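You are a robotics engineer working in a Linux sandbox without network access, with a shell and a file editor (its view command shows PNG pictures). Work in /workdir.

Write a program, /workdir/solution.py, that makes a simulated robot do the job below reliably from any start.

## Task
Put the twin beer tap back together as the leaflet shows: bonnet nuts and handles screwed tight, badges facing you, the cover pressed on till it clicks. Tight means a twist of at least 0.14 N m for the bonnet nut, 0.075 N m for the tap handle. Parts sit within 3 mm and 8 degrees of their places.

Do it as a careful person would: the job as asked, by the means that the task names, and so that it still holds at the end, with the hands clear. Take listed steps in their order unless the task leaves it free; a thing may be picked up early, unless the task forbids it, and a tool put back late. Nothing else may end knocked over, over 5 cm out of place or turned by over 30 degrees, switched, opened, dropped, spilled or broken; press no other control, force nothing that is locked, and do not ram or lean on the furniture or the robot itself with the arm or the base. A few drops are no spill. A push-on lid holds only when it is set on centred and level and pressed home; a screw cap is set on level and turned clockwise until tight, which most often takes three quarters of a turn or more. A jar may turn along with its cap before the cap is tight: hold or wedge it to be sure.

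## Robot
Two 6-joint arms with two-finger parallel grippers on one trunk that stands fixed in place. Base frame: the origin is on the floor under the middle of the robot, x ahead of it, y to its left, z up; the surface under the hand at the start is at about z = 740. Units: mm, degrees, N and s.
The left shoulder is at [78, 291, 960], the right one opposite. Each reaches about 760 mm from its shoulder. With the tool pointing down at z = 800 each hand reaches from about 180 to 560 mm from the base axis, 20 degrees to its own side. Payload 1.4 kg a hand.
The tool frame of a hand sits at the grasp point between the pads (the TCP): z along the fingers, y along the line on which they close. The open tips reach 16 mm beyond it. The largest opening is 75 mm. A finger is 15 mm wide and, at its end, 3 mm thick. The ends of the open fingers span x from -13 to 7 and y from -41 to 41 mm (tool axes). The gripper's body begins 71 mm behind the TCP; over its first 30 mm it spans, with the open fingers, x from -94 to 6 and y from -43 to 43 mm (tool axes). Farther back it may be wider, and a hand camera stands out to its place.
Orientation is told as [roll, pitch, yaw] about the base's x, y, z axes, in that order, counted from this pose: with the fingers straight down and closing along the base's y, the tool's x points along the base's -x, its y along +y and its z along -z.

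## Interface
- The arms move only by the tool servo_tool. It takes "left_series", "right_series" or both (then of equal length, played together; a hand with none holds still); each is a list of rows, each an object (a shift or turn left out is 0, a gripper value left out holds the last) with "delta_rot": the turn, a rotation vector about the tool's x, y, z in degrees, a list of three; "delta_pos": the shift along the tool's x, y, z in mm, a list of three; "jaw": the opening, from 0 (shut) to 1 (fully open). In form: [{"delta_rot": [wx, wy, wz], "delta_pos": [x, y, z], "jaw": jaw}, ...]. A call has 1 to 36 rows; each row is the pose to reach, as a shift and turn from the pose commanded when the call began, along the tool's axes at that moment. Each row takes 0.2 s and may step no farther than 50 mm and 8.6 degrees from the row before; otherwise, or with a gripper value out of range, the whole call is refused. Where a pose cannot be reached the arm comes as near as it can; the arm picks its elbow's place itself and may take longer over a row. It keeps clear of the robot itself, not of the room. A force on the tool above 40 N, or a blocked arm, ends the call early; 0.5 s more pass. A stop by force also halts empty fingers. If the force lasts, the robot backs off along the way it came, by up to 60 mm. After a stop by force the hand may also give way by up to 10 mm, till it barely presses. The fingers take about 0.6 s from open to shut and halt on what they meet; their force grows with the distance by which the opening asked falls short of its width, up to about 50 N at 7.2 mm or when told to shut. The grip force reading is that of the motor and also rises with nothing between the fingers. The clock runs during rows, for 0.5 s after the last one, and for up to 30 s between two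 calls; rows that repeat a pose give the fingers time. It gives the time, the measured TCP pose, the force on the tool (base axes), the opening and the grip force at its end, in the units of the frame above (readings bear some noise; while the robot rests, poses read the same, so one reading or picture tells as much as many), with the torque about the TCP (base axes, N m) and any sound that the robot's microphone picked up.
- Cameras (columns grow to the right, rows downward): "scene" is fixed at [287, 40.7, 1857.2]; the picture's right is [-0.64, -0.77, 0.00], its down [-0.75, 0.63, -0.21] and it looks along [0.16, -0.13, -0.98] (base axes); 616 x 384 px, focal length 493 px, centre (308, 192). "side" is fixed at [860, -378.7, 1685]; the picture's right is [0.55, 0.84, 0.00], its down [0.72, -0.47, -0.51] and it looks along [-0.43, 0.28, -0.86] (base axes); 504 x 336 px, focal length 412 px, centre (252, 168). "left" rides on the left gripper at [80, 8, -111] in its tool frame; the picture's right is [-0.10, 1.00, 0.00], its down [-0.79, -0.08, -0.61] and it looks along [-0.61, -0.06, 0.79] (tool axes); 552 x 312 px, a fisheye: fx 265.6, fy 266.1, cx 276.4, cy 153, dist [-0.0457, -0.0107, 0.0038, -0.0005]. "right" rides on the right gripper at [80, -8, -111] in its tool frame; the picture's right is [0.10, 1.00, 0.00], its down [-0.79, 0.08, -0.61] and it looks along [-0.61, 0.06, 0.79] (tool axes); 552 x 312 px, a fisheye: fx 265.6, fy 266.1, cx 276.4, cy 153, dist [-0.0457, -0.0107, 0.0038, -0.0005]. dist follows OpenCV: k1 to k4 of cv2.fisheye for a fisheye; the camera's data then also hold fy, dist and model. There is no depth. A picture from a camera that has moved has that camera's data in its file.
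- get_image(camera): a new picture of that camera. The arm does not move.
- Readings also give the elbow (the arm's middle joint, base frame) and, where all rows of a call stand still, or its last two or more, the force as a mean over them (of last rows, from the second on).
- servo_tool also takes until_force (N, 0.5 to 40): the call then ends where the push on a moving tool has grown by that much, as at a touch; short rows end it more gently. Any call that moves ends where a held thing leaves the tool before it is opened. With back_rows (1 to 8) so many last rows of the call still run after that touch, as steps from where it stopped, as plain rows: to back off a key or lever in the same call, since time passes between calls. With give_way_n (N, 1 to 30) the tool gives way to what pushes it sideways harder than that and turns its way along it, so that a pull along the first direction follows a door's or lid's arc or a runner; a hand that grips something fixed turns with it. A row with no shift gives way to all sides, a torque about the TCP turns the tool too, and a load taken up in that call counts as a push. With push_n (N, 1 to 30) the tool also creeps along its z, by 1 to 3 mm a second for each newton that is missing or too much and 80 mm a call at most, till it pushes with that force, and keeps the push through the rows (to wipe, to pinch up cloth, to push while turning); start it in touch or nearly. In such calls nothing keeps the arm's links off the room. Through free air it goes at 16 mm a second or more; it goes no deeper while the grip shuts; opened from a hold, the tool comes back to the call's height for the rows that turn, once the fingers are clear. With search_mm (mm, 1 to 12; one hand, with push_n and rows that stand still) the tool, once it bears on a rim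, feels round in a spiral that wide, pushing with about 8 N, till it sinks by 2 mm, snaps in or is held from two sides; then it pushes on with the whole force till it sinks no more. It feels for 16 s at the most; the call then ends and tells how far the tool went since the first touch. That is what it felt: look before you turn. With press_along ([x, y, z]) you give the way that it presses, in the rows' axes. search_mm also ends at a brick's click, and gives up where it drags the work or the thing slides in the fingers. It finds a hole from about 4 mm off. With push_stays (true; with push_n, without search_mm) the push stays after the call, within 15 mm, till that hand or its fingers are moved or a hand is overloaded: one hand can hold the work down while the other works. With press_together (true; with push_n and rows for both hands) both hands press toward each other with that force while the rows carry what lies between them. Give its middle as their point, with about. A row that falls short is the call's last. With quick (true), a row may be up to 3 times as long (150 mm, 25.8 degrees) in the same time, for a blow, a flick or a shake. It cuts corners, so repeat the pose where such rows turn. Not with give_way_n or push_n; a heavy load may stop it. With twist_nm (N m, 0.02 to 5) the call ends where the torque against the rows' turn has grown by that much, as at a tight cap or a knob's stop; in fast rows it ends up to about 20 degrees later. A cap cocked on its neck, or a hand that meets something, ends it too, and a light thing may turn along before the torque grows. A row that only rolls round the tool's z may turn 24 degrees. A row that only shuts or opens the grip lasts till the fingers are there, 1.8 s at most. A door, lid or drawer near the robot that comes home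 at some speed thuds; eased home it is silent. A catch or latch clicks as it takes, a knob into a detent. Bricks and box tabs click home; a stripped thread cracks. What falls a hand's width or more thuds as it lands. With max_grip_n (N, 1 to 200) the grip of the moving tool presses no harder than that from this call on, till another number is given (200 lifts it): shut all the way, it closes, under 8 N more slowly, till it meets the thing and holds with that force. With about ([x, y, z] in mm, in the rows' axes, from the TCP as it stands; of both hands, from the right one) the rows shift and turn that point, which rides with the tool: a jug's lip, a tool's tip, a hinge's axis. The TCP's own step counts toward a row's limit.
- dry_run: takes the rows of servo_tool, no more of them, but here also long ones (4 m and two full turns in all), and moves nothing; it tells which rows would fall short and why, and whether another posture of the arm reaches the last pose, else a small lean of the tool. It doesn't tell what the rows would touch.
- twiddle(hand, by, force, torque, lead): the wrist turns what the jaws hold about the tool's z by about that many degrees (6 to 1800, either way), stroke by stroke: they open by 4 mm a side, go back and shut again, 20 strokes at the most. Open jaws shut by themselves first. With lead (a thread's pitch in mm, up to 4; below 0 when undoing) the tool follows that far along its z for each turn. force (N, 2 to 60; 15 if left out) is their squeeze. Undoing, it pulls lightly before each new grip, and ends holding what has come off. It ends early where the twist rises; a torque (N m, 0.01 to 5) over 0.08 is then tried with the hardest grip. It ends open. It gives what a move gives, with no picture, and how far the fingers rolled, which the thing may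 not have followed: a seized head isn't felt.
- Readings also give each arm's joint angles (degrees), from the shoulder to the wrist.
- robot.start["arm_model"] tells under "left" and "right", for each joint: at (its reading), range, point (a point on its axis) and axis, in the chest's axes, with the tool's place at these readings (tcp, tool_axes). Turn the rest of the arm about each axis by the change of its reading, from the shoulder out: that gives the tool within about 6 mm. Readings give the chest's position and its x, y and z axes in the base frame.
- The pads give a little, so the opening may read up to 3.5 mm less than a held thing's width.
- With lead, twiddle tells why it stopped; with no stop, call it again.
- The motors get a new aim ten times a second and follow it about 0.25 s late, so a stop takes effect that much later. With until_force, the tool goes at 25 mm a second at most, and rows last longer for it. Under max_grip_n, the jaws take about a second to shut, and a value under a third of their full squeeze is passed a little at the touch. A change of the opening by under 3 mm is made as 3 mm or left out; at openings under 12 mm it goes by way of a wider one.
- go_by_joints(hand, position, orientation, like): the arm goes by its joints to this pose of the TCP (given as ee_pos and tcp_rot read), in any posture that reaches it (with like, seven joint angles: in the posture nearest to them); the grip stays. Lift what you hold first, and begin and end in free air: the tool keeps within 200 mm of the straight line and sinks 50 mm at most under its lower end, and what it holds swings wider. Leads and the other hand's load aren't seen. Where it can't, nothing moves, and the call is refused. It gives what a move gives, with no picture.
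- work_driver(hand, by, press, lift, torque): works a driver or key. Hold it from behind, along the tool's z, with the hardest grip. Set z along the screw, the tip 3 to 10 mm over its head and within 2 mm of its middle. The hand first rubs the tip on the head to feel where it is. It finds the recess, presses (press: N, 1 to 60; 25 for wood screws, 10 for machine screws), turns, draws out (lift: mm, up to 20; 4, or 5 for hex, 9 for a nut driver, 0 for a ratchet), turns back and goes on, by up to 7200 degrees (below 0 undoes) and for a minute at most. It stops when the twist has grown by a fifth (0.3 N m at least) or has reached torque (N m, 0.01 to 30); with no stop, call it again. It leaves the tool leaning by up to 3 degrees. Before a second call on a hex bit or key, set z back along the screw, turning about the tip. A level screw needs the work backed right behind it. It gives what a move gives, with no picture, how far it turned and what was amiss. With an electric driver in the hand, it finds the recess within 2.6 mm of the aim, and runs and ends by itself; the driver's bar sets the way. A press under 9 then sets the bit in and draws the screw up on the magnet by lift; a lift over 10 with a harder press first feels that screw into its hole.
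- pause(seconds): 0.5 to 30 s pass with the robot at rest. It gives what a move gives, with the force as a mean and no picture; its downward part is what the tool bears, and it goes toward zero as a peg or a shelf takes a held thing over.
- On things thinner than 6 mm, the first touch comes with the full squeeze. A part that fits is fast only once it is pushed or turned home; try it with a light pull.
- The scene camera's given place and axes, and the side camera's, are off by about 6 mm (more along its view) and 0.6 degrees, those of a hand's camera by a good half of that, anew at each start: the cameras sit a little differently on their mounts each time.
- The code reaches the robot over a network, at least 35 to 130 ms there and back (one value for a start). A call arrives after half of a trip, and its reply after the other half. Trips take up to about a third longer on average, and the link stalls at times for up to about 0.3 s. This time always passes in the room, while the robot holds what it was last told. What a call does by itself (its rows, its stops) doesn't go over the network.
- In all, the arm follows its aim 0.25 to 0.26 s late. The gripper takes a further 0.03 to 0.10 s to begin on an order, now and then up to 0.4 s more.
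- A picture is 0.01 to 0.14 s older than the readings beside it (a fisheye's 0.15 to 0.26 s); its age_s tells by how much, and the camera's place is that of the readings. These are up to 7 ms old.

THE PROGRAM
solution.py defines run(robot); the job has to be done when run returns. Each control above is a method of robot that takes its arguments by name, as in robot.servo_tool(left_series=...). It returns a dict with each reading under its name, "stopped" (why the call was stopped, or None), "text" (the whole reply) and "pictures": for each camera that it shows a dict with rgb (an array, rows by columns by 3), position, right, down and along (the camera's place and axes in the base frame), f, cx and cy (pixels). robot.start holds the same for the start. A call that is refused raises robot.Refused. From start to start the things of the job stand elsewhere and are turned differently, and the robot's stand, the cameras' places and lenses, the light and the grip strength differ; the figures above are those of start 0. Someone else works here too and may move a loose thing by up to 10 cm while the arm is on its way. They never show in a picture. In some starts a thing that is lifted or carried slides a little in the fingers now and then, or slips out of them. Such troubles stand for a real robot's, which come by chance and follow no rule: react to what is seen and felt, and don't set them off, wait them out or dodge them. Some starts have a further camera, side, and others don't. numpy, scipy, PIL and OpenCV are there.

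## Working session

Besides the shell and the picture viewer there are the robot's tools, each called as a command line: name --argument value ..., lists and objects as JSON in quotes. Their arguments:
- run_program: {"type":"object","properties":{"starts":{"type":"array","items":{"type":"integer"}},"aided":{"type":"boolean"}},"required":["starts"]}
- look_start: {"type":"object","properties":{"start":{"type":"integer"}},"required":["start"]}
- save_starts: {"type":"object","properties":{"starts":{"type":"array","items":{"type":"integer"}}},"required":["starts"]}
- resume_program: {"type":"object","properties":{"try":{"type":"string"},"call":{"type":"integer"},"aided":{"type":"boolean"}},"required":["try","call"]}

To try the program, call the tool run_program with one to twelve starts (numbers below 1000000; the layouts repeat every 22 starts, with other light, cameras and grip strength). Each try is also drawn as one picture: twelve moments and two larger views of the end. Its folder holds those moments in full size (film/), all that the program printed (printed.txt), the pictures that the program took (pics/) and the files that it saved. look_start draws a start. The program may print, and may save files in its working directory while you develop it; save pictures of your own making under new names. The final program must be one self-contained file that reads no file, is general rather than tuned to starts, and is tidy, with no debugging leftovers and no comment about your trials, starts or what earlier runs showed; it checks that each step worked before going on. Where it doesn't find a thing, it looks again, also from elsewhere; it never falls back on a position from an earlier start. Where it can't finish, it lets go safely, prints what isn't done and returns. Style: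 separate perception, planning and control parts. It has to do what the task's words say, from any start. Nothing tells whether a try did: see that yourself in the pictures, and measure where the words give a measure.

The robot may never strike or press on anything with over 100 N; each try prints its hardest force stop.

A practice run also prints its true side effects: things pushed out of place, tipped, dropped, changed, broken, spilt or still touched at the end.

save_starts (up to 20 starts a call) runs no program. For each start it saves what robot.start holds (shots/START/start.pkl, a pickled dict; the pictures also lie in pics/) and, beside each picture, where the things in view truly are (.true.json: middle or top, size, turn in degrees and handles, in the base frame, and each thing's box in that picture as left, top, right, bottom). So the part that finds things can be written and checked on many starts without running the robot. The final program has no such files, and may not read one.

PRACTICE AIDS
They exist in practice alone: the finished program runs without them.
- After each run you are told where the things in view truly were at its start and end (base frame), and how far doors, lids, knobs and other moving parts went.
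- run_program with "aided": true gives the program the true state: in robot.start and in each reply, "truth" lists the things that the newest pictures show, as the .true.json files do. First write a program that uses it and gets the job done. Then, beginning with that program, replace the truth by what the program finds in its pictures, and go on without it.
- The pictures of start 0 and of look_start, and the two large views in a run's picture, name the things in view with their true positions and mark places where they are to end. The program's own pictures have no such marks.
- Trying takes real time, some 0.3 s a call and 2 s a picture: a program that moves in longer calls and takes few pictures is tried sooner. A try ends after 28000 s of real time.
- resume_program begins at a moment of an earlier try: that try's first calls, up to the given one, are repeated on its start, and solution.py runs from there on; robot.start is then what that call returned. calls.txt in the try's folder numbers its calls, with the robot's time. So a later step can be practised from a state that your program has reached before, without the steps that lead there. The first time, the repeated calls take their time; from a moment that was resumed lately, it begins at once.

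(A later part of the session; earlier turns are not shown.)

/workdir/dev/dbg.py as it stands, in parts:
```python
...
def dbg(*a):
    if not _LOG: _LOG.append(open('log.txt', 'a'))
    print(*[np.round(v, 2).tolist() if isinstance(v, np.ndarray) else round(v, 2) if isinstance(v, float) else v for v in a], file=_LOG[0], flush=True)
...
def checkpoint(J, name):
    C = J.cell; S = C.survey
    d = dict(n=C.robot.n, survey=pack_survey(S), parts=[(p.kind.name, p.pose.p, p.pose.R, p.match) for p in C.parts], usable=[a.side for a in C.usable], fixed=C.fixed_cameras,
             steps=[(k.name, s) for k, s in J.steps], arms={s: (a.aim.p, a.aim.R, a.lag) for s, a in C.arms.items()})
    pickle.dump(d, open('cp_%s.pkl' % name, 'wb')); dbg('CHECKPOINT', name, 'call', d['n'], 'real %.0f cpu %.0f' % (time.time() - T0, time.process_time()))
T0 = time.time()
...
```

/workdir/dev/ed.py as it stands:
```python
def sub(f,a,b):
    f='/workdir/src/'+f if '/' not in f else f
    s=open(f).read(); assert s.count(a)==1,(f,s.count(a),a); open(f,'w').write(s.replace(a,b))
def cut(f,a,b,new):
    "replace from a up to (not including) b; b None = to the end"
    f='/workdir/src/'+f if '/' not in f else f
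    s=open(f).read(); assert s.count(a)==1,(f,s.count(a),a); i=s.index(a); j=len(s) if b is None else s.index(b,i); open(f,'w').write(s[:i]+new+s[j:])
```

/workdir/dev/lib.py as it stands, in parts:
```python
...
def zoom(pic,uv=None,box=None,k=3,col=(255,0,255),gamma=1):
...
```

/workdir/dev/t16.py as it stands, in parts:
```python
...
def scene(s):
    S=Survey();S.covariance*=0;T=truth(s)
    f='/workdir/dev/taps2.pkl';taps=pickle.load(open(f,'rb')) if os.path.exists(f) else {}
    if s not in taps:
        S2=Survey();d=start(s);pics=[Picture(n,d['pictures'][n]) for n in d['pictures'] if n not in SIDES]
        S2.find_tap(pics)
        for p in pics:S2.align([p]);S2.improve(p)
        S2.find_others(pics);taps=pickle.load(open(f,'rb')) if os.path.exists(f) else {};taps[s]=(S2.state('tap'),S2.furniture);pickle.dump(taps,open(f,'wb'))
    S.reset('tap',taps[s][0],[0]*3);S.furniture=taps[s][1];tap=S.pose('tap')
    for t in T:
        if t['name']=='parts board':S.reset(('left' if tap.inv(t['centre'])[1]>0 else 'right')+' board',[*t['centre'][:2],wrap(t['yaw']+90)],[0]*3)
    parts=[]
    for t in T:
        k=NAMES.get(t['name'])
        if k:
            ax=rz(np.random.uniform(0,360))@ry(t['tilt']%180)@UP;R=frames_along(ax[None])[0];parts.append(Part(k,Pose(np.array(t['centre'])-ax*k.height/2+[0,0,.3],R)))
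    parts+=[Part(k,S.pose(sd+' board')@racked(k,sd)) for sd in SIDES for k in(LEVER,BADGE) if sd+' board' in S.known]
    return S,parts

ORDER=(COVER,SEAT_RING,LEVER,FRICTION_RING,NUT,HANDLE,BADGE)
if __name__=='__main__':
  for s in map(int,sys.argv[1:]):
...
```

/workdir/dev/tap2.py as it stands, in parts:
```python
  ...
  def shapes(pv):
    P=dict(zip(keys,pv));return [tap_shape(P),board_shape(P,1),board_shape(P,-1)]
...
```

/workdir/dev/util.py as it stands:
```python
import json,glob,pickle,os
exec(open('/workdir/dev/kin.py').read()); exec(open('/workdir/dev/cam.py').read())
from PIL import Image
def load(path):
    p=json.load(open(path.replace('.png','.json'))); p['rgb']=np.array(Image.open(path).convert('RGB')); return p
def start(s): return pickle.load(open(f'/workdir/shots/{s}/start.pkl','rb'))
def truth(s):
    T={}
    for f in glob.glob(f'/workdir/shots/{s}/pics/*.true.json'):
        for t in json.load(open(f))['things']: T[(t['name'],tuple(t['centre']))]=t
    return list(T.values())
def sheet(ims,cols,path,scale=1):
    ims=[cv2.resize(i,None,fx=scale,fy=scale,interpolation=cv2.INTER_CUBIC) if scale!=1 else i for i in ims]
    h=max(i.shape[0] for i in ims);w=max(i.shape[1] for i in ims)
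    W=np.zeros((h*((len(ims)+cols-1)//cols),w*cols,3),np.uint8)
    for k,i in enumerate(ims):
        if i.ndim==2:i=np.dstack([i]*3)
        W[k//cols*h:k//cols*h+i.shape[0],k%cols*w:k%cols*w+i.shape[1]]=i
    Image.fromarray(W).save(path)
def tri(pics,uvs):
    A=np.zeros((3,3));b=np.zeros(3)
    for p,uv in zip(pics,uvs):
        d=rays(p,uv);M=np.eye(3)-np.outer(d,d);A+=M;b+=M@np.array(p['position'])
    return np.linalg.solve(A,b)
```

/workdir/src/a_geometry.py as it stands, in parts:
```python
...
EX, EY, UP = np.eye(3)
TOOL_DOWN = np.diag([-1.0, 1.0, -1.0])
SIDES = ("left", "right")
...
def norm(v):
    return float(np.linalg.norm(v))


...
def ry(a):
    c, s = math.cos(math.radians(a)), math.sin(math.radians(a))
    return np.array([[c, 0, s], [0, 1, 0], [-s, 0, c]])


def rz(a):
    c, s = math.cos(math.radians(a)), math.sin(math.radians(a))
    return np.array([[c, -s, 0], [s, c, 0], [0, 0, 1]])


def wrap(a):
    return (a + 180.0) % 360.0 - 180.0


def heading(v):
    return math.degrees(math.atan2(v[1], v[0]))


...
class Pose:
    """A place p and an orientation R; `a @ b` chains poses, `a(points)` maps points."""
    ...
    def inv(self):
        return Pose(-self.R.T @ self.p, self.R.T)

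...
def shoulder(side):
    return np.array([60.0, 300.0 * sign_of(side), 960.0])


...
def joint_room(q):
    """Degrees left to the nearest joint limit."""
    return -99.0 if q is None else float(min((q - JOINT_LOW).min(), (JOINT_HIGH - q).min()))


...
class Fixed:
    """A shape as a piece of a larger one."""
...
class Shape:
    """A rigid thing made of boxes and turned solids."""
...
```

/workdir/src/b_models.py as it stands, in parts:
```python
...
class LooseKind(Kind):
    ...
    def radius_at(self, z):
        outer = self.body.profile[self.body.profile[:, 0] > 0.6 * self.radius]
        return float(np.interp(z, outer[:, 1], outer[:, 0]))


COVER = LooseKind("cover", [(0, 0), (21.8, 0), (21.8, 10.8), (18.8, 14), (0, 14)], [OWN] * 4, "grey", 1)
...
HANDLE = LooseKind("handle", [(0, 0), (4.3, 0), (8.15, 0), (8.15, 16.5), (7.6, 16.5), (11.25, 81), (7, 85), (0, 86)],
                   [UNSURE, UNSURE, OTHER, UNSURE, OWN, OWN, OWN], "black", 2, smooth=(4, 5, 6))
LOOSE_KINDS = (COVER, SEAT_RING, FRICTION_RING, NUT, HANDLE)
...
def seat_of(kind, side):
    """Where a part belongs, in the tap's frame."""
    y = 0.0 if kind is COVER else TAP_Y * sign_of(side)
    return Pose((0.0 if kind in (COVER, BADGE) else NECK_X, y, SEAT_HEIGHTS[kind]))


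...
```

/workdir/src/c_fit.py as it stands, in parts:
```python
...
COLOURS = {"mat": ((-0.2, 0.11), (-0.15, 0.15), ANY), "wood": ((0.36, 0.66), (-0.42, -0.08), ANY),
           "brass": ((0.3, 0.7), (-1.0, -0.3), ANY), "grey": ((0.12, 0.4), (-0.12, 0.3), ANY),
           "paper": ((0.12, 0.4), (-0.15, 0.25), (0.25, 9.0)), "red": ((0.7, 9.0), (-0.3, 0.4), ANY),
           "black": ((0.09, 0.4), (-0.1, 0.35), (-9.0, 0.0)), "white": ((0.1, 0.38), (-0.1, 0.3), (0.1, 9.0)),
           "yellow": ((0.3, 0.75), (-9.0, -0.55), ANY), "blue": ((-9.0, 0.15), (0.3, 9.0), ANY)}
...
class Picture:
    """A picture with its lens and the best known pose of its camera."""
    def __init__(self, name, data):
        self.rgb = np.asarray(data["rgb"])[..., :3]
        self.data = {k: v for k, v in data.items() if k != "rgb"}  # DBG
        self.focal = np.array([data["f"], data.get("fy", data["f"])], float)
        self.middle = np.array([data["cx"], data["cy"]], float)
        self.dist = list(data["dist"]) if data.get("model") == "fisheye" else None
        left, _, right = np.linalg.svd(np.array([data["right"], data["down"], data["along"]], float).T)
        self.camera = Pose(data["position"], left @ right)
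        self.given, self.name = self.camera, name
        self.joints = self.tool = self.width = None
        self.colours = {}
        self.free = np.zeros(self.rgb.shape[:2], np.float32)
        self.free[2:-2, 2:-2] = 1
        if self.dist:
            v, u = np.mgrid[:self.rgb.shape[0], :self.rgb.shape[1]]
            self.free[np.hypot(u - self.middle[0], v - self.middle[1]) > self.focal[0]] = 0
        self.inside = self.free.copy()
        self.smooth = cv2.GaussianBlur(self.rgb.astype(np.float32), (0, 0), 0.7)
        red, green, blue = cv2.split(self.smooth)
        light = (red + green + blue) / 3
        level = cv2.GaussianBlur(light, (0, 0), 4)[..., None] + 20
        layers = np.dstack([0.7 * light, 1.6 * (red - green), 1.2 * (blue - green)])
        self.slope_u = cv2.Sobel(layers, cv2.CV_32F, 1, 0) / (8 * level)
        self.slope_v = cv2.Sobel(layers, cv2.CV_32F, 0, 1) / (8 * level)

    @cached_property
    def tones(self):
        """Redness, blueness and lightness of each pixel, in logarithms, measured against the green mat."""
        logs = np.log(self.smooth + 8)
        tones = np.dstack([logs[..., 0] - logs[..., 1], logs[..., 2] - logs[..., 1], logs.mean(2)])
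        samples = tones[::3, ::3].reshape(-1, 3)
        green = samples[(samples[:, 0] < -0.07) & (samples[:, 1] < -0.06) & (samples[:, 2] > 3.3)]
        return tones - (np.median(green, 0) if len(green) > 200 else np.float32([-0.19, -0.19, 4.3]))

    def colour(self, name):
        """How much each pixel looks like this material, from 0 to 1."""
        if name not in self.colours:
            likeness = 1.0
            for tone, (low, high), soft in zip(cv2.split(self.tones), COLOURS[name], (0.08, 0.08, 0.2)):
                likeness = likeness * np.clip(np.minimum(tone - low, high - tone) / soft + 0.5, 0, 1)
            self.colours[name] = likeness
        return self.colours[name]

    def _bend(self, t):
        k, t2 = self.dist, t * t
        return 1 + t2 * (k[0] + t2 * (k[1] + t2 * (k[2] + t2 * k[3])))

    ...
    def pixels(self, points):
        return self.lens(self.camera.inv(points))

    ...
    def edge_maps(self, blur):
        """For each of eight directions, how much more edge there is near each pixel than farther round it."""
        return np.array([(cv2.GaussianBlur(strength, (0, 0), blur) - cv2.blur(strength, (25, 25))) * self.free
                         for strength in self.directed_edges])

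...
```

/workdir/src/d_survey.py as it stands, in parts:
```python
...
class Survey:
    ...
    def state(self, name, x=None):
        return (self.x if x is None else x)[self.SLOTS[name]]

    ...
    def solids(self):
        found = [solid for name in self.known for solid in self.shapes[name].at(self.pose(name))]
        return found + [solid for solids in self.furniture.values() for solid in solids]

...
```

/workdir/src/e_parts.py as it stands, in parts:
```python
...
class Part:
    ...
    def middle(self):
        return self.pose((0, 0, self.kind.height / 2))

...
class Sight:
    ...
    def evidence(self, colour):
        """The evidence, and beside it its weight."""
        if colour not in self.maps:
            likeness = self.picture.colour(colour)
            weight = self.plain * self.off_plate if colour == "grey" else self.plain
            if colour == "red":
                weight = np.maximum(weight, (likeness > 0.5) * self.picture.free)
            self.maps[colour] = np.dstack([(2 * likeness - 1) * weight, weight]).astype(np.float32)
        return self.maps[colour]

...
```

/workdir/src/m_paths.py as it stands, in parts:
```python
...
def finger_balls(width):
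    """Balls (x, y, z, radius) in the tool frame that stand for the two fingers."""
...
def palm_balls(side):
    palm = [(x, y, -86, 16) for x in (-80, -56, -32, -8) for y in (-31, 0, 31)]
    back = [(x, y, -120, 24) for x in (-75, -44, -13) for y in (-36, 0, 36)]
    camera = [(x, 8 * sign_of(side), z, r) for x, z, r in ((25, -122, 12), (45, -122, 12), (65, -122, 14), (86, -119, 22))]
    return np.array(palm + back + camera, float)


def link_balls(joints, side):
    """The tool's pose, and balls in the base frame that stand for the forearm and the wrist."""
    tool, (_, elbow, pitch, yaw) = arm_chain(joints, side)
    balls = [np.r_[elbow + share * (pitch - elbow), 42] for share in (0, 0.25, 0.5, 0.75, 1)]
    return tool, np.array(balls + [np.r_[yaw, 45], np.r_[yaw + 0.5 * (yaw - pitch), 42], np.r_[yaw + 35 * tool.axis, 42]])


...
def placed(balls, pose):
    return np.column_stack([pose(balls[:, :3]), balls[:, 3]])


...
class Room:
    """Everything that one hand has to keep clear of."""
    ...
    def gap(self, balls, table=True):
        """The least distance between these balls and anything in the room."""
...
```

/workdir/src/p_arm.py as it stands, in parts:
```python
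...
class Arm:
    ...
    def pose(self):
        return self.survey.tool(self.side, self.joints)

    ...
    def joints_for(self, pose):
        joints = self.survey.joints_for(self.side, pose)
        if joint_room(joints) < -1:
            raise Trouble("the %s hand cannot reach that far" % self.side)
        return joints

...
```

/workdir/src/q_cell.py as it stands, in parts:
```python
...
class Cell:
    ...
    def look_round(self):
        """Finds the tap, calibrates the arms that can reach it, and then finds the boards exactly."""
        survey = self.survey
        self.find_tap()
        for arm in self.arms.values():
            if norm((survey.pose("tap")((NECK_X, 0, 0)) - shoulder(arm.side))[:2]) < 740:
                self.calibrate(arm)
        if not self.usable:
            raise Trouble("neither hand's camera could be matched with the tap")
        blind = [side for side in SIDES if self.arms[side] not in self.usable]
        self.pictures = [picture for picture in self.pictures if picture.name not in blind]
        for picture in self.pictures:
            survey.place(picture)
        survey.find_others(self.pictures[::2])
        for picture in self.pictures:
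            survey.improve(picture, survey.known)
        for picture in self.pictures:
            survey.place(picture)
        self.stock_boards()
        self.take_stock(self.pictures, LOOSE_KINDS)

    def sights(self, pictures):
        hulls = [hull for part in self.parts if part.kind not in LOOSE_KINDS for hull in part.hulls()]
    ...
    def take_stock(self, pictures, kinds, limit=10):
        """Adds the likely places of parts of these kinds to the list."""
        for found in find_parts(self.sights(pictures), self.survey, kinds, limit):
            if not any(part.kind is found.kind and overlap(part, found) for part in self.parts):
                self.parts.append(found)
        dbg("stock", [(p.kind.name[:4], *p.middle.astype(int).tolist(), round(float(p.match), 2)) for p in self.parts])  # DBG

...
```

```bash
cd /workdir; cat dev/lib.py; sed -n 1230,1240p runs/050_start6/log.txt | cut -c1-250; grep -h "measure handle" runs/050_start6/log.txt | head; python - <<'E'
import json
T=json.load(open('shots/6/pics/000_scene.true.json')) if __import__('os').path.exists('shots/6/pics/000_scene.true.json') else None
print(T)
E
ls shots/6 shots/6/pics
```

```text
import os
os.environ['OMP_NUM_THREADS']='1';os.environ['OPENBLAS_NUM_THREADS']='1'
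import json,glob,pickle,time,sys
from PIL import Image
VERB=[1]
def dbg(*a):
    if VERB[0]:print(*a)
for _f in sorted(glob.glob('/workdir/src/[a-y]_*.py')): exec(compile(open(_f).read(),_f,'exec'))
np.set_printoptions(suppress=True,linewidth=200,precision=2)
_u=open('/workdir/dev/util.py').read();exec(_u[_u.index('def load'):_u.index('def tri')])
def zoom(pic,uv=None,box=None,k=3,col=(255,0,255),gamma=1):
    im=pic.rgb if gamma==1 else (255*(pic.rgb/255)**gamma).astype(np.uint8)
    x0,y0,x1,y1=[int(v) for v in box] if box is not None else (0,0,im.shape[1],im.shape[0])
    M=np.array([[k,0,-x0*k+(k-1)/2],[0,k,-y0*k+(k-1)/2]],float)
    im=cv2.warpAffine(im,M,(int((x1-x0)*k),int((y1-y0)*k)),flags=cv2.INTER_CUBIC)
    if uv is not None:
        for U,c in (uv if isinstance(uv,list) else [(uv,col)]):
            for a in U@M[:,:2].T+M[:,2]:
                if abs(a).max()<1e4: cv2.circle(im,tuple(np.round(a).astype(int)),1 if k>=3 else 0,c,-1)
    return im
def label(im,t): cv2.putText(im,str(t),(3,13),0,.45,(255,255,0),1,cv2.LINE_AA);return im

def reading(o,s):
    r=o[s+'_tcp_rot'];return Pose(o[s+'_ee_pos'],rz(r[2])@ry(r[1])@rx(r[0])@TOOL_DOWN)
def runpics(folder,s):
    d=start(s);gm={k:reading(d,k).inv@Picture(k,d['pictures'][k]).given for k in SIDES};out=[]
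    for f in sorted(glob.glob(folder+'/pics/*.png')):
        n=f[:-4].split('_')[-1];p=Picture(n,load(f));p.no=int(os.path.basename(f).split('_')[0])
        if n in SIDES: p.joints=inverse(p.given@gm[n].inv,n)
        out.append(p)
    return out,gm
def blank(p,w=75):
    for s in (1,-1): p.cover(p.tool([c for l in FINGER_LEVELS for c in finger_corners(l,w,s)]),3)
    p.cover(p.tool(grid(np.linspace(-94, 8, 5), np.linspace(-60, 60, 9), -62)), 3)
exec(open('/workdir/dev/dbg.py').read().replace('def dbg(','def dbg_('))
def data(pat): return pickle.load(open(sorted(glob.glob('/workdir/runs/%s/d.pkl'%pat))[-1],'rb'))
SETS={13:'020',14:'020',15:'021',0:'021',1:'021',6:'021',18:'021',4:'021'}
def dataset(s):
    D=data('%s_start%d'%(SETS[s],s));S=unpack_survey(D['survey'])
    B=[t for t in D['truth'] if t['name']=='parts board'];a=[];b=[]
    for t in B:
        n=min(('left board','right board'),key=lambda n:norm(S.pose(n).p[:2]-t['centre'][:2]));a.append(S.pose(n).p);b.append(np.r_[t['centre'][:2],TABLE])
    a,b=np.array(a),np.array(b);dy=heading(a[1]-a[0])-heading(b[1]-b[0]) if len(a)>1 else 0
    G=Pose(a.mean(0),rz(dy))@Pose(-b.mean(0))
    for t in D['truth']+[t for t,_,_ in D['parts']]:t['c']=G(t['centre'])
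    return D,S
NAMES={'manifold cover':COVER,'seat ring':SEAT_RING,'friction ring':FRICTION_RING,'bonnet nut':NUT,'tap handle':HANDLE}
def racks(S):return [h for s in SIDES for k in(LEVER,BADGE) for h in Part(k,S.pose(s+' board')@racked(k,s)).hulls()]
def leaf(S,s):
    import ast
    l=[l for l in open(glob.glob('/workdir/runs/%s_start%d/log.txt'%(SETS[s],s))[0]) if l.startswith('leaflet')][-1]
    S.leaflet=on_table(*ast.literal_eval(l[8:l.index(']')+1]))(LEAFLET)
def snaps(run):
    out=[]
    with open(sorted(glob.glob('/workdir/runs/%s*/snaps.pkl'%run))[-1],'rb') as f:
        while True:
            try: out.append(pickle.load(f))
            except EOFError: return out
  send r 9 to [616.9, -335.7, 830.5] err [2.6, 0.7, -0.0] [-0.1, -0.1, 0.3] F [5.9, -0.5, 0.6] T [-0.02, 0.05, -0.05] w 45.4 0.0  
improve right doubt 1.5 ['tap', 'left board', 'right board', 'left lever', 'right lever'] [[296.0, 514.0], [4.0, 7.0], [56.0, 103.0], [24.0, 42.0], [20.0, 42.0]]
measure handle [(88, 24, 0.92, 0.69), (88, 24, 0.91, 0.7)]
inspect handle [671.93, -304.92, 750.51] 87.54 0.81
measure seat ring [(45, 16, 0.66, 0.56), (88, -62, 0.56, 0.48), (1, -142, 0.36, 0.43)]
measure cover [(49, 27, 0.41, 0.3), (1, -151, 0.43, 0.28)]
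measure bonnet nut [(90, 19, 0.41, 0.32), (122, 26, 0.55, 0.33), (1, -25, 0.25, 0.28), (91, -161, 0.44, 0.34), (43, -147, 0.6, 0.38), (179, 149, 0.16, 0.31)]
direct inf None
to table inf
TROUBLE handle right no hand can take the handle from where it lies
  send r 4 to [617.0, -332.2, 852.7] err [2.2, 1.8, -2.7] [-0.1, 0.1, 0.5] F [0.7, 0.4, -2.8] T [-0.03, -0.03, -0.03] w 45.4 0.0  
measure handle [(87, -81, 0.84, 0.79), (88, -81, 0.85, 0.79)]
measure handle [(88, 24, 0.92, 0.69), (88, 24, 0.91, 0.7)]
measure handle [(88, 24, 0.93, 0.7), (88, 24, 0.93, 0.7)]
measure handle [(88, 24, 0.91, 0.71), (88, 24, 0.91, 0.71)]
measure handle [(87, 24, 0.92, 0.7), (87, 24, 0.92, 0.7)]
measure handle [(88, 24, 0.92, 0.71), (88, 24, 0.92, 0.71)]
measure handle [(88, 24, 0.93, 0.69), (88, 24, 0.92, 0.69)]
measure handle [(88, 24, 0.94, 0.69), (88, 24, 0.94, 0.69)]
measure handle [(87, 24, 0.92, 0.7), (88, 24, 0.92, 0.7)]
measure handle [(87, 24, 0.92, 0.71), (87, 24, 0.91, 0.71)]
{'time_s': 0.0, 'things': [{'name': 'seat ring', 'centre': [456.0, 319.0, 756.0], 'size': [18.0, 18.0, 12.0], 'yaw': 29.0, 'tilt': 0, 'foot_top_z': [750.0, 762.0], 'box': [171, 111, 180, 120]}, {'name': 'ball lever', 'centre': [463.0, 233.0, 788.0], 'size': [18.0, 18.0, 72.0], 'yaw': -63.0, 'tilt': 0, 'foot_top_z': [752.0, 824.0], 'box': [199, 120, 209, 134]}, {'name': 'friction ring', 'centre': [384.0, -11.0, 744.0], 'size': [21.0, 21.0, 9.0], 'yaw': 25.0, 'tilt': 0, 'foot_top_z': [740.0, 749.0], 'box': [267, 225, 278, 236]}, {'name': 'beer badge', 'centre': [497.0, 167.0, 783.0], 'size': [50.0, 8.0, 67.0], 'yaw': -63.0, 'tilt': 0, 'foot_top_z': [750.0, 817.0], 'box': [226, 127, 250, 141]}, {'name': 'seat ring', 'centre': [436.0, -456.0, 746.0], 'size': [18.0, 18.0, 12.0], 'yaw': 15.0, 'tilt': 0, 'foot_top_z':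 [740.0, 752.0], 'box': [463, 339, 474, 349]}, {'name': 'ball lever', 'centre': [587.0, -325.0, 788.0], 'size': [18.0, 18.0, 72.0], 'yaw': -90.0, 'tilt': 0, 'foot_top_z': [752.0, 824.0], 'box': [454, 233, 466, 244]}, {'name': 'friction ring', 'centre': [473.0, -79.0, 744.0], 'size': [21.0, 21.0, 9.0], 'yaw': 169.0, 'tilt': 0, 'foot_top_z': [740.0, 749.0], 'box': [319, 211, 329, 221]}, {'name': 'water badge', 'centre': [587.0, -250.0, 783.0], 'size': [50.0, 8.0, 67.0], 'yaw': -90.0, 'tilt': 0, 'foot_top_z': [750.0, 817.0], 'box': [416, 207, 439, 225]}, {'name': 'bonnet nut', 'centre': [528.0, -33.0, 757.0], 'size': [34.0, 34.0, 35.0], 'yaw': 47.0, 'tilt': 0, 'foot_top_z': [740.0, 775.0], 'box': [314, 172, 331, 192]}, {'name': 'tap handle', 'centre': [465.0, 132.0, 760.0], 'size': [24.0, 24.0, 86.0], 'yaw': 98.0, 'tilt': 87, 'foot_top_z': [746.0, 774.0], 'box': [224, 147, 262, 172]}, {'name': 'bonnet nut', 'centre': [513.0, -179.0, 756.0], 'size': [34.0, 34.0, 35.0], 'yaw': -8.0, 'tilt': 90, 'foot_top_z': [736.0, 777.0], 'box': [364, 217, 387, 240]}, {'name': 'tap handle', 'centre': [675.0, -304.0, 751.0], 'size': [24.0, 24.0, 86.0], 'yaw': -157.0, 'tilt': 87, 'foot_top_z': [736.0, 765.0], 'box': [460, 183, 476, 224]}, {'name': 'manifold cover', 'centre': [364.0, -214.0, 747.0], 'size': [44.0, 44.0, 14.0], 'yaw': -128.0, 'tilt': 0, 'foot_top_z': [740.0, 754.0], 'box': [335, 286, 357, 309]}, {'name': 'parts board', 'centre': [427.0, 215.0, 759.0], 'size': [230.0, 150.0, 38.0], 'yaw': -63.0, 'tilt': 0, 'foot_top_z': [740.0, 778.0], 'box': [148, 115, 262, 195]}, {'name': 'parts board', 'centre': [547.0, -325.0, 759.0], 'size': [230.0, 150.0, 38.0], 'yaw': -90.0, 'tilt': 0, 'foot_top_z': [740.0, 778.0], 'box': [376, 198, 511, 323]}]}
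shots/6:
pics
start.pkl

shots/6/pics:
000_left.json
000_left.png
000_left.true.json
000_right.json
000_right.png
000_right.true.json
000_scene.json
000_scene.png
000_scene.true.json
000_side.json
000_side.png
000_side.true.json
```

```bash
cd /workdir/dev; sed -i "s/ax=rz(np.random.uniform(0,360))@ry(t\['tilt'\]%180)@UP/ax=rz(t['yaw']+180)@ry(t['tilt']%180)@UP/" t16.py; (python t16.py 0 1 2 3 4 5 6 7 8 9 > /tmp/a.txt &  python t16.py 10 11 12 13 14 15 16 17 18 19 > /tmp/b.txt; wait); cat /tmp/a.txt /tmp/b.txt
```

```text
0 6s co 1.2r30 se 1.4l40 se 5.6r70 ba 0.8l30 ba 0.7r20 fr 3.0l40 fr 0.9r20 bo 1.1r30 bo 0.8r20 ha 2.0l60 ha 0.8r80 ba 1.5l35 ba 1.2r27
1 7s co 1.2r30 se 1.0l10 se 0.6r10 ba 0.7l20 ba 0.7r10 fr NO( 0/16 0/14 t0 tap[40, 56, 10] base[570, 47]) fr 1.3r40 bo 0.8l20 bo 0.8r10 ha 1.8l80 ha 1.4r70 ba 1.1l27 ba 1.1r22
2 7s co 1.1l30 se 0.7l10 se 0.6r10 ba 0.8l20 ba 0.7r10 fr 0.8l10 fr 1.1l30 bo 0.8l20 bo 0.8r10 ha 1.0l70 ha NO( 0/24 9/27 t87 tap[80, -144, 11] base[610, -159]) ba 1.2l27 ba 1.1r22
3 7s co 1.0l30 se 1.3l30 se 0.7r10 ba 0.7l20 ba 0.7r10 fr 0.8l20 fr NO( 0/12 0/17 t0 tap[52, -65, 4] base[586, -77]) bo 0.9l20 bo 1.3r40 ha 1.7r90 ha 0.6r70 ba 1.1l27 ba 1.1r22
4 4s co 0.6l10 se 0.6l0 se 0.8l20 ba 0.6l0 ball none fr 1.7l20 fr 0.7l10 bo 0.6l0 bo 1.0l20 ha NO( 0/25 0/6 t88 tap[-61, 118, 11] base[363, 447]) ha 1.4r99 ba 1.1l10 badg none
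5 5s co 1.6l40 se 0.8r10 se 1.0r0 ba 1.0r20 ball none fr 2.7l40 fr 1.0r30 bo 0.9r20 bo 0.6r10 ha 0.7l70 ha NO( 0/18 21/27 t96 tap[30, -125, 16] base[569, -233]) ba 1.3r27 badg none
6 5s co 1.4r40 se 1.0l30 se 0.7r20 ba 1.0l30 ba 0.8r20 fr 1.1l30 fr 1.0r30 bo 1.4r40 bo 2.7r50 ha 1.3l80 ha NO( 0/20 7/27 t87 tap[44, -241, 11] base[675, -304]) ba 1.9l48 ba 1.9r41
7 5s co 1.5r40 se 0.7r20 se 0.6r10 ba 1.1l40 ba 0.7r20 fr NO( 0/9 0/16 t0 tap[135, 170, 4] base[716, 6]) fr 1.1r20 bo 1.2l40 bo 2.5r50 ha 4.5l90 ha 1.8r50 ba 1.4r27 ba 1.2r27
8 7s co 1.2r20 se 1.3l40 se 0.7r10 ba 0.8l20 ba 0.6r10 fr 1.1l30 fr 0.8r10 bo 0.8r20 bo 1.6r20 ha 1.1r80 ha 1.0r70 ba 1.4l35 ba 1.1r22
9 6s co 1.2r30 se 0.7l20 se 0.7r20 ba 0.7l20 ba 0.8r20 fr 0.8l20 fr 1.2r30 bo 0.9l20 bo 1.0r30 ha 1.9l60 ha 0.5r70 ba 1.2l27 ba 1.2r27
10 6s co 1.2l30 se NO( 2/23 1/9 t90 tap[-80, 18, 9] base[511, 61]) se 1.3l40 ba 0.9l30 ba 0.8r30 fr 0.9l20 fr 1.2r40 bo 1.0l20 bo 0.9r30 ha 1.7l90 ha 1.3r90 ba 1.5l35 ba 1.5r35
11 7s co 0.9r20 se 0.7r20 se 0.8r10 ba 0.9l20 ba 0.6r10 fr 1.9r50 fr 0.9r20 bo 1.6l20 bo 1.5r10 ha 0.6l80 ha 0.6r70 ba 1.2l27 ba 1.1r22
12 6s co 1.1r20 se 1.9l50 se 4.0r40 ba 1.0l40 ba 0.7r20 fr 0.9r20 fr 0.8r20 bo 1.3l40 bo 1.2r30 ha 0.8l70 ha NO( 0/17 10/26 t87 tap[38, -312, 11] base[621, -471]) ba 1.4r27 ba 1.3r27
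13 6s co 1.0r20 se 1.2l30 se 0.9r30 ba 1.2l40 ba 0.7r20 fr 0.8r20 fr 0.8r10 bo 1.8l60 bo 1.0r30 ha 3.2l50 ha 1.9r50 ba 1.6r27 ba 1.2r27
14 6s co 1.5r10 se 1.0l30 se 0.6r0 ba 0.9l30 ba 0.6r10 fr 1.0l30 fr 1.4r0 bo 2.8l50 bo 0.8r10 ha 1.9r70 ha 0.8r60 ba 1.3r27 ba 1.2r22
15 5s co 1.1l30 se 0.9l20 se 0.9r20 ba 0.7l20 ba 1.0r30 fr 1.6r40 fr 0.9r20 bo 1.0l20 bo 0.9r20 ha NO( 1/27 0/20 t87 tap[-41, 138, 10] base[542, 175]) ha 2.2r50 ba 1.2l27 ba 1.9r41
16 5s co 0.8r20 se 0.7l10 se 3.4r40 ba 0.7l20 ball none fr 0.8l20 fr 0.7r10 bo 1.3l40 bo 0.6r10 ha 0.8l70 ha NO( 0/22 8/27 t87 tap[119, -335, 20] base[646, -394]) ba 1.1l27 badg none
17 6s co 1.2l40 se 1.4l40 se 1.1r20 ba 0.7l20 ba 0.8r20 fr 1.1l40 fr 1.2r30 bo 2.0l70 bo 0.8r20 ha 3.1l60 ha 1.7r60 ba 1.4l35 ba 1.3r27
18 6s co 0.8r10 se 0.7r20 se 2.9l50 ba 0.9l30 ba 0.7r10 fr NO( 0/12 0/18 t90 tap[-37, 166, 10] base[490, 10]) fr NO( 0/5 0/15 t0 tap[42, -61, 10] base[570, -217]) bo 1.4r40 bo 0.7r10 ha 0.8l70 ha 3.3r60 ba 1.4l35 ba 1.3r22
19 6s co 1.4r30 se 3.1l60 se 0.8r20 ba 0.9l30 ba 0.8r20 fr 1.6l30 fr 0.8r20 bo 1.0l30 bo 1.4r30 ha 0.8r80 ha 0.7r80 ba 1.8l41 ba 1.2r27
```

```bash
cd /workdir/dev; cat > t23.py <<'E'
from t16 import *
def study(S,room,p,hand,mu_max,N=4000):
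    k=p.kind;rnd=np.random.default_rng(0);palm=palm_balls(hand);a=p.pose.axis;h0=heading(p.middle-shoulder(hand))
    def score(v,full=False):
        R=rz(h0+v[0])@ry(-v[1])@TOOL_DOWN@rz(v[2]);y=R[:,1];c=abs(y@a);mu=math.degrees(math.asin(min(1,c)))
        t=np.clip(v[3],0,1)*k.height;face=mu>45 and k is not HANDLE and p.tilt>45
        if face: mu=90-mu;t=k.height/2
        if k is HANDLE:t=np.clip(t,8,78)
        elif p.tilt<45: t=k.height-2+(t/k.height-1)*3
        else: t=k.height/2
        w=(k.height if face else 2*k.radius_at(t));w=w/math.cos(math.radians(min(mu,60)))+(8*math.tan(math.radians(min(mu,60))))
        tool=Pose(p.pose((0,0,t))+(UP*k.radius*0.4 if face else 0),R)@Pose(-np.array([2,0,13.]))
        q=S.joints_for(hand,tool);jr=joint_room(q)
        if q is None:return -100-norm(tool.p-166*tool.axis-shoulder(hand))/10
        g=room.gap(np.concatenate([placed(palm,tool),link_balls(q,hand)[1]]));f=room.gap(placed(finger_balls(round(w+6)),tool))
        s=min(g-4,3*(f-.5),2*(jr-2),mu_max-mu+1)
        return (round(s,1),'g%.0f f%.1f j%.0f mu%.0f%s'%(g,f,jr,mu,'F'*face),v.round(0).astype(int)[:3].tolist(),int(t)) if full else s
    V=rnd.uniform([-90,-30,-160,0],[90,85,160,1],(N,4));sc=np.array([score(v) for v in V])
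    for sg in (12,6,3,1.5):
        b=V[np.argsort(-sc)[:25]];V=np.concatenate([b,b.repeat(20,0)+rnd.normal(0,sg,(500,4))*[1,1,1,.02]]);sc=np.array([score(v) for v in V])
    return score(V[sc.argmax()],True)
CASES={1:[(570,47)],2:[(610,-159)],3:[(586,-77)],4:[(363,447)],5:[(569,-233)],6:[(675,-304)],7:[(716,6)],10:[(511,61)],12:[(621,-471)],15:[(542,175)],16:[(646,-394)],18:[(490,10),(570,-217)]}
if __name__=='__main__':
  for s in map(int,sys.argv[1:]):
   for c in CASES[s]:
    S,parts=scene(s);p=min(parts,key=lambda p:norm(p.middle[:2]-c));parts.remove(p);print(s,p.kind.name,c,'t%d'%p.tilt,S.pose('tap').inv(p.middle).round())
    for when in ('early','late'):
        if when=='late':
            for k in ORDER[:ORDER.index(p.kind)]:
                parts=[q for q in parts if q.kind is not k]
                for side in SIDES[:1 if k is COVER else 2]:S.shapes['tap']=Shape(*S.shapes['tap'].pieces,Fixed(k.shape,seat_of(k,side)))
        room=Room(S.solids()+[x for q in parts for x in q.solids()])
        for mu in (5,25):
            print('   ',when,mu,max((study(S,room,p,h,mu,2500)+(h,) for h in SIDES if norm(p.middle-shoulder(h))<800)),flush=True)
E
time (python t23.py 1 2 3 4 5 6 > /tmp/a.txt &  python t23.py 7 10 12 15 16 18 > /tmp/b.txt; wait); cat /tmp/a.txt /tmp/b.txt | sed 's/np.float64//g'
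```

```text
1 friction ring (570, 47) t0 [40. 56. 10.]
    early 5 (-8.0, 'g-4 f-1.6 j-1 mu14', [-23, 20, -46], 5, 'left')
    early 25 (-1.4, 'g4 f0.0 j3 mu26', [-47, 30, -63], 6, 'left')
    late 5 (-7.6, 'g-1 f-1.6 j-1 mu14', [-23, 20, -44], 4, 'left')
    late 25 (-1.0, 'g5 f0.2 j2 mu27', [-48, 30, -63], 6, 'left')
2 handle (610, -159) t87 [  80. -144.   11.]
    early 5 (6.0, 'g23 f3.4 j26 mu0', [16, 29, 40], 70, 'right')
    early 25 (21.4, 'g26 f7.6 j29 mu5', [-13, 31, 5], 78, 'right')
    late 5 (6.0, 'g23 f3.4 j26 mu0', [16, 29, 40], 70, 'right')
    late 25 (21.4, 'g26 f7.6 j29 mu5', [-13, 31, 5], 78, 'right')
3 friction ring (586, -77) t0 [ 52. -65.   4.]
    early 5 (-2.1, 'g2 f-0.2 j9 mu8', [9, 20, 24], 6, 'right')
    early 25 (-2.8, 'g1 f-0.2 j5 mu5', [6, 19, 17], 5, 'right')
    late 5 (-2.5, 'g2 f-0.3 j3 mu5', [4, 19, 16], 5, 'right')
    late 25 (-2.4, 'g2 f-0.2 j4 mu7', [11, 19, 21], 6, 'right')
4 handle (363, 447) t88 [-61. 118.  11.]
    early 5 (5.0, 'g11 f2.2 j53 mu1', [-77, 35, -32], 38, 'left')
    early 25 (9.3, 'g13 f3.7 j52 mu15', [-54, 25, -21], 41, 'left')
    late 5 (4.9, 'g9 f2.1 j52 mu0', [-76, 36, -31], 38, 'left')
    late 25 (6.1, 'g10 f2.6 j59 mu17', [-68, 26, -38], 43, 'left')
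5 handle (569, -233) t96 [  30. -125.   16.]
    early 5 (6.0, 'g21 f15.8 j17 mu0', [92, 17, -3], 8, 'right')
    early 25 (26.0, 'g47 f10.8 j17 mu0', [77, 27, 160], 22, 'right')
    late 5 (6.0, 'g33 f15.9 j16 mu0', [73, 4, 159], 8, 'right')
    late 25 (26.0, 'g30 f12.6 j41 mu0', [45, 16, 128], 11, 'right')
6 handle (675, -304) t87 [  44. -241.   11.]
    early 5 (6.0, 'g14 f4.8 j26 mu0', [32, 40, 11], 44, 'right')
    early 25 (17.9, 'g22 f6.5 j11 mu8', [31, 34, 0], 45, 'right')
    late 5 (6.0, 'g21 f3.7 j43 mu0', [13, 33, -12], 16, 'right')
    late 25 (17.7, 'g24 f6.5 j18 mu8', [32, 36, 0], 46, 'right')
7 friction ring (716, 6) t0 [135. 170.   4.]
    early 5 (-9.2, 'g-5 f-2.2 j1 mu14', [-8, 56, 17], 6, 'left')
    early 25 (-9.1, 'g-5 f-2.3 j-0 mu14', [-5, 56, 17], 6, 'left')
    late 5 (-9.2, 'g-5 f-2.2 j1 mu14', [-8, 56, 17], 6, 'left')
    late 25 (-9.1, 'g-5 f-2.3 j-0 mu14', [-5, 56, 17], 6, 'left')
10 seat ring (511, 61) t90 [-80.  18.   9.]
    early 5 (6.0, 'g10 f3.2 j46 mu0', [15, 32, -10], 5, 'right')
    early 25 (12.5, 'g17 f5.6 j71 mu13F', [21, 40, 19], 5, 'left')
    late 5 (6.0, 'g10 f3.2 j46 mu0', [15, 32, -10], 5, 'right')
    late 25 (12.5, 'g17 f5.6 j71 mu13F', [21, 40, 19], 5, 'left')
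12 handle (621, -471) t87 [  38. -312.   11.]
    early 5 (6.0, 'g33 f5.8 j34 mu0', [20, 33, -10], 58, 'right')
    early 25 (22.7, 'g27 f8.1 j22 mu2', [32, 37, 1], 78, 'right')
    late 5 (6.0, 'g39 f2.5 j12 mu0', [-16, 32, -48], 78, 'right')
    late 25 (23.1, 'g35 f8.2 j16 mu3', [27, 33, 0], 78, 'right')
15 handle (542, 175) t87 [-41. 138.  10.]
    early 5 (6.0, 'g13 f3.6 j24 mu0', [-9, 8, -107], 47, 'left')
    early 25 (15.7, 'g20 f6.5 j17 mu6', [72, 2, -33], 55, 'left')
    late 5 (6.0, 'g11 f3.0 j33 mu0', [-69, 35, 14], 62, 'left')
    late 25 (13.1, 'g17 f5.6 j11 mu12', [14, -5, -97], 58, 'left')
16 handle (646, -394) t87 [ 119. -335.   20.]
    early 5 (6.0, 'g58 f13.4 j52 mu0', [-3, 35, -9], 28, 'right')
    early 25 (26.0, 'g34 f10.2 j66 mu0', [23, 44, 23], 8, 'right')
    late 5 (6.0, 'g58 f13.4 j52 mu0', [-3, 35, -9], 28, 'right')
    late 25 (26.0, 'g34 f10.2 j66 mu0', [23, 44, 23], 8, 'right')
18 friction ring (490, 10) t90 [-37. 166.  10.]
    early 5 (6.0, 'g19 f5.1 j51 mu0F', [-45, 26, 0], 4, 'left')
    early 25 (15.8, 'g22 f5.8 j26 mu6F', [-63, 19, -16], 4, 'left')
    late 5 (6.0, 'g22 f5.2 j44 mu0F', [-45, 21, 0], 4, 'left')
    late 25 (15.7, 'g21 f5.7 j18 mu7F', [-69, 18, -22], 4, 'left')
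18 friction ring (570, -217) t0 [ 42. -61.  10.]
    early 5 (4.8, 'g9 f2.1 j14 mu1', [10, 8, 8], 6, 'right')
    early 25 (6.1, 'g10 f2.6 j7 mu17', [66, 20, 60], 6, 'right')
    late 5 (2.7, 'g7 f1.4 j4 mu3', [32, 8, 23], 4, 'right')
    late 25 (6.1, 'g10 f2.5 j6 mu13', [61, 16, 57], 6, 'right')
real	1m0.665s
user	1m48.534s
sys	0m0.139s
```

```bash
cd /workdir/dev; cat > t24.py <<'E'
from t23 import *
def study2(S,room,p,hand,mode,N=3000):
    k=p.kind;rnd=np.random.default_rng(0);palm=palm_balls(hand);h0=heading(p.middle-shoulder(hand))
    def score(v,full=False):
        R=rz(h0+v[0])@ry(-v[1])@TOOL_DOWN@rz(v[2])
        if mode=='top': at=p.pose((0,0,k.height+2.5))
        else: at=p.pose((0,0,6))+rz(v[3]*360)@EX*(k.radius+7)
        tool=Pose(at,R)@Pose(-np.array([1,0,15.]))
        q=S.joints_for(hand,tool);jr=joint_room(q)
        if q is None:return -100-norm(tool.p-166*tool.axis-shoulder(hand))/10
        G=[room.gap(placed(palm[:-4],tool)),room.gap(placed(palm[-4:],tool)),room.gap(link_balls(q,hand)[1])];g=min(G);f=room.gap(placed(finger_balls(0),tool))
        s=min(g-4,3*(f-.5),2*(jr-2))
        return (round(s,1),'g%s f%.1f j%.0f'%(np.round(G),f,jr),v.round(0).astype(int)[:3].tolist(),int(wrap(v[3]*360))) if full else s
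    V=rnd.uniform([-90,-30,-160,0],[90,85,160,1],(N,4));sc=np.array([score(v) for v in V])
    for sg in (12,6,3,1.5):
        b=V[np.argsort(-sc)[:25]];V=np.concatenate([b,b.repeat(20,0)+rnd.normal(0,sg,(500,4))*[1,1,1,.005]]);sc=np.array([score(v) for v in V])
    return score(V[sc.argmax()],True)
for s in map(int,sys.argv[1:]):
   for c in CASES[s][-1:]:
    S,parts=scene(s);p=min(parts,key=lambda p:norm(p.middle[:2]-c));parts.remove(p);print(s,p.kind.name,c,'t%d'%p.tilt,S.pose('tap').inv(p.middle).round(),S.state('tap'))
    for when in ('early','late'):
        if when=='late':
            for k in ORDER[:ORDER.index(p.kind)]:
                parts=[q for q in parts if q.kind is not k]
                for side in SIDES[:1 if k is COVER else 2]:S.shapes['tap']=Shape(*S.shapes['tap'].pieces,Fixed(k.shape,seat_of(k,side)))
        room=Room(S.solids()+[x for q in parts for x in q.solids()])
        for mu in ('top','side'):
            for h in SIDES:print('   ',when,mu,study2(S,room,p,h,mu,2500),h,flush=True)
E
time (python t24.py 1 3 > /tmp/a.txt &  python t24.py 7 18 > /tmp/b.txt; wait); cat /tmp/a.txt /tmp/b.txt | sed 's/np.float64//g'
python - <<'E'
from lib import *
ims=[]
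for s in (1,3,7,18):
    d=start(s);p=Picture('scene',d['pictures']['scene']);c={1:(570,47),3:(586,-77),7:(716,6),18:(570,-217)}[s];uv=p.pixels(np.array([*c,745.]))
    ims.append(zoom(p,uv[None],(uv[0]-85,uv[1]-60,uv[0]+85,uv[1]+90),3))
sheet(ims,2,'/workdir/v/a.png')
E
```

```text
1 friction ring (570, 47) t0 [40. 56. 10.] [529.65  -9.49   0.14]
    early top (21.4, 'g[25. 29. 35.] f7.6 j13', [-59, 52, -101], 150) left
    early top (-5.2, 'g[-1. -1.  8.] f0.4 j2', [43, 44, 75], -94) right
    early side (25.2, 'g[30. 35. 45.] f8.9 j17', [-51, 46, -90], 21) left
    early side (-1.3, 'g[ 3.  3. 11.] f8.2 j3', [35, 42, 66], -8) right
    late top (21.3, 'g[25. 30. 35.] f7.6 j14', [-59, 52, -101], 90) left
    late top (-6.7, 'g[-3.  5. 10.] f-0.3 j-1', [42, 42, 76], -98) right
    late side (25.2, 'g[30. 35. 45.] f8.9 j17', [-51, 46, -90], 21) left
    late side (-0.2, 'g[ 4.  5. 11.] f8.4 j5', [35, 41, 71], -25) right
3 friction ring (586, -77) t0 [ 52. -65.   4.] [534.25 -12.5    0.05]
    early top (-8.7, 'g[-5. -3.  2.] f2.5 j-2', [-33, 46, -64], 160) left
    early top (18.4, 'g[22. 25. 50.] f6.6 j19', [57, 37, 136], -103) right
    early side (-9.2, 'g[-5. -4. -0.] f1.8 j-2', [-23, 41, -45], 50) left
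    early side (8.4, 'g[22. 14. 36.] f3.3 j10', [46, 27, 90], -87) right
    late top (-8.4, 'g[-4. -4.  3.] f2.2 j2', [-34, 47, -64], -179) left
    late top (18.3, 'g[23. 23. 49.] f6.6 j18', [58, 37, 136], -115) right
    late side (-10.0, 'g[-6. -6. -2.] f1.9 j8', [-41, 72, -77], -8) left
    late side (8.6, 'g[14. 13. 23.] f3.4 j8', [28, 16, 102], -62) right
7 friction ring (716, 6) t0 [135. 170.   4.] [ 580.09 -163.16   -0.46]
    early top (16.8, 'g[21. 65. 31.] f7.2 j11', [-24, 49, 75], -108) left
    early top (11.0, 'g[15. 16. 15.] f7.2 j9', [-4, 54, -78], -70) right
    early side (7.5, 'g[21. 80. 21.] f3.0 j8', [-7, 41, 90], 140) left
    early side (7.1, 'g[11. 24. 15.] f2.9 j11', [0, 48, -90], 143) right
    late top (16.8, 'g[21. 65. 31.] f7.2 j11', [-24, 49, 75], -108) left
    late top (5.6, 'g[15. 12. 10.] f7.3 j5', [-7, 55, -80], -5) right
    late side (7.5, 'g[21. 80. 21.] f3.0 j8', [-7, 41, 90], 140) left
    late side (7.2, 'g[12. 24. 12.] f2.9 j6', [-2, 47, -90], 158) right
18 friction ring (570, -217) t0 [ 42. -61.  10.] [ 527.6  -155.88    0.09]
    early top (-36.1, 'g[-31.  -8. -32.] f-6.3 j-5', [-20, 79, -99], -109) left
    early top (13.3, 'g[17. 20. 21.] f4.9 j9', [66, 19, 97], -98) right
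    early side (-27.8, 'g[-23. -15. -24.] f-8.8 j24', [17, 69, 102], -177) left
    early side (13.7, 'g[18. 19. 33.] f5.6 j13', [74, 45, 35], -61) right
    late top (-36.1, 'g[-31.  -8. -32.] f-6.3 j-5', [-20, 79, -99], -109) left
    late top (10.7, 'g[15. 15. 21.] f7.1 j13', [65, 22, 73], -145) right
    late side (-27.8, 'g[-23. -15. -24.] f-8.8 j24', [17, 69, 102], -177) left
    late side (12.5, 'g[16. 17. 31.] f5.3 j21', [74, 46, 26], -63) right
real	0m20.990s
user	0m39.035s
sys	0m0.136s
```

View /workdir/v/a.png

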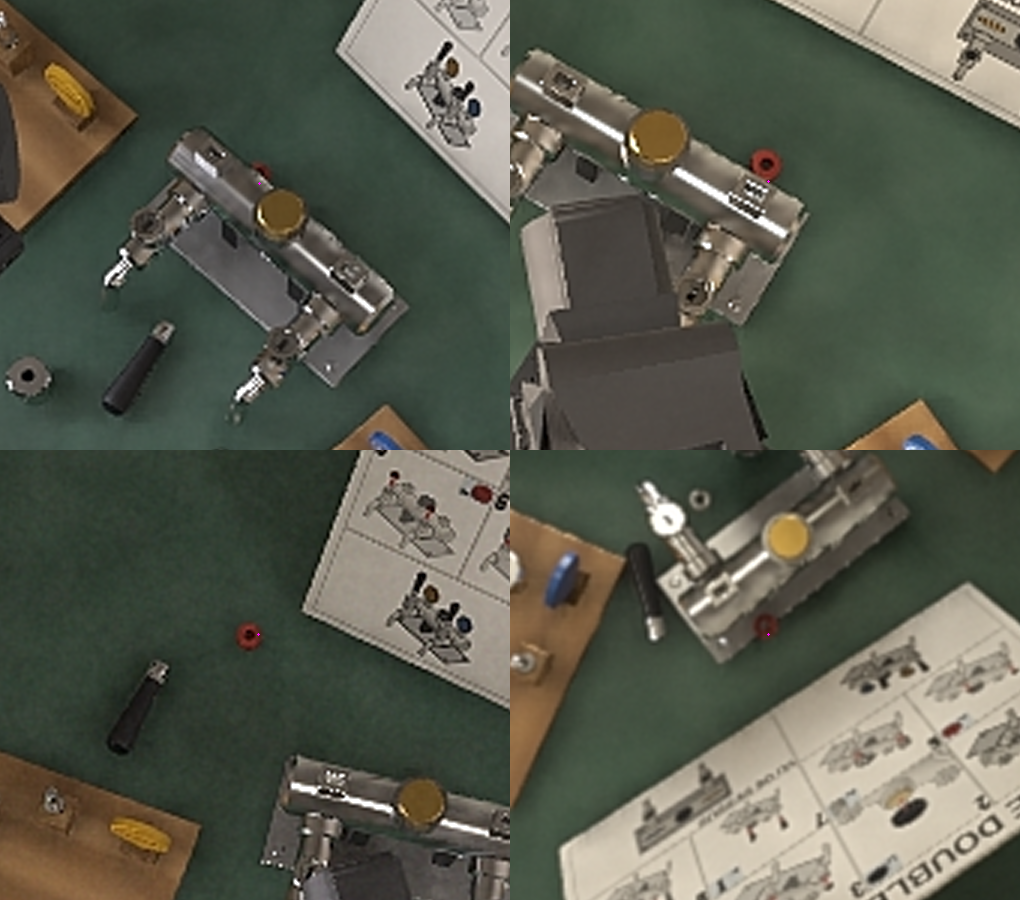

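```bash
cd /workdir/dev; cat ed.py; cat > /tmp/e.py <<'E'
from ed import *
sub('c_fit.py','''        self.colours = {}
''','')
sub('c_fit.py','''        self.smooth = cv2.GaussianBlur(self.rgb.astype(np.float32), (0, 0), 0.7)
        red, green, blue = cv2.split(self.smooth)
''','''        red, green, blue = cv2.split(self.smoothed())
''')
sub('c_fit.py','''    @cached_property
    def tones(self):''','''    def smoothed(self):
        return cv2.GaussianBlur(self.rgb.astype(np.float32), (0, 0), 0.7)

    @cached_property
    def tones(self):''')
sub('c_fit.py','np.log(self.smooth + 8)','np.log(self.smoothed() + 8)')
cut('c_fit.py','        if name not in self.colours:','    def _bend','''        likeness = 1.0
        for tone, (low, high), soft in zip(cv2.split(self.tones), COLOURS[name], (0.08, 0.08, 0.2)):
            likeness = likeness * np.clip(np.minimum(tone - low, high - tone) / soft + 0.5, 0, 1)
        return likeness

''')
sub('c_fit.py','''    @cached_property
    def directed_edges''','''    @lru_cache(maxsize=4)
    def directed_edges''')
sub('c_fit.py','in self.directed_edges])','in self.directed_edges()])')
sub('e_parts.py','self.maps[colour] = np.dstack([(2 * likeness - 1) * weight, weight]).astype(np.float32)','self.maps = {colour: np.dstack([(2 * likeness - 1) * weight, weight]).astype(np.float32)}')
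sub('q_cell.py','''        self.take_stock(self.pictures, LOOSE_KINDS)
''','''        self.take_stock(self.pictures, LOOSE_KINDS)
        self.pictures = []
''')
sub('dbg.py' if 0 else '../dev/dbg.py',"'real %.0f cpu %.0f' % (time.time() - T0, time.process_time())","'real %.0f cpu %.0f rss %d' % (time.time() - T0, time.process_time(), __import__('resource').getrusage(0).ru_maxrss / 1024)")
E
python /tmp/e.py 2>&1 || PYTHONPATH=. python /tmp/e.py; grep -n "smooth" ../src/c_fit.py
```

```text
def sub(f,a,b):
    f='/workdir/src/'+f if '/' not in f else f
    s=open(f).read(); assert s.count(a)==1,(f,s.count(a),a); open(f,'w').write(s.replace(a,b))
def cut(f,a,b,new):
    "replace from a up to (not including) b; b None = to the end"
    f='/workdir/src/'+f if '/' not in f else f
    s=open(f).read(); assert s.count(a)==1,(f,s.count(a),a); i=s.index(a); j=len(s) if b is None else s.index(b,i); open(f,'w').write(s[:i]+new+s[j:])
Traceback (most recent call last):
  File "/tmp/e.py", line 1, in <module>
    from ed import *
ModuleNotFoundError: No module named 'ed'
42:        red, green, blue = cv2.split(self.smoothed())
49:    def smoothed(self):
55:        logs = np.log(self.smoothed() + 8)
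```

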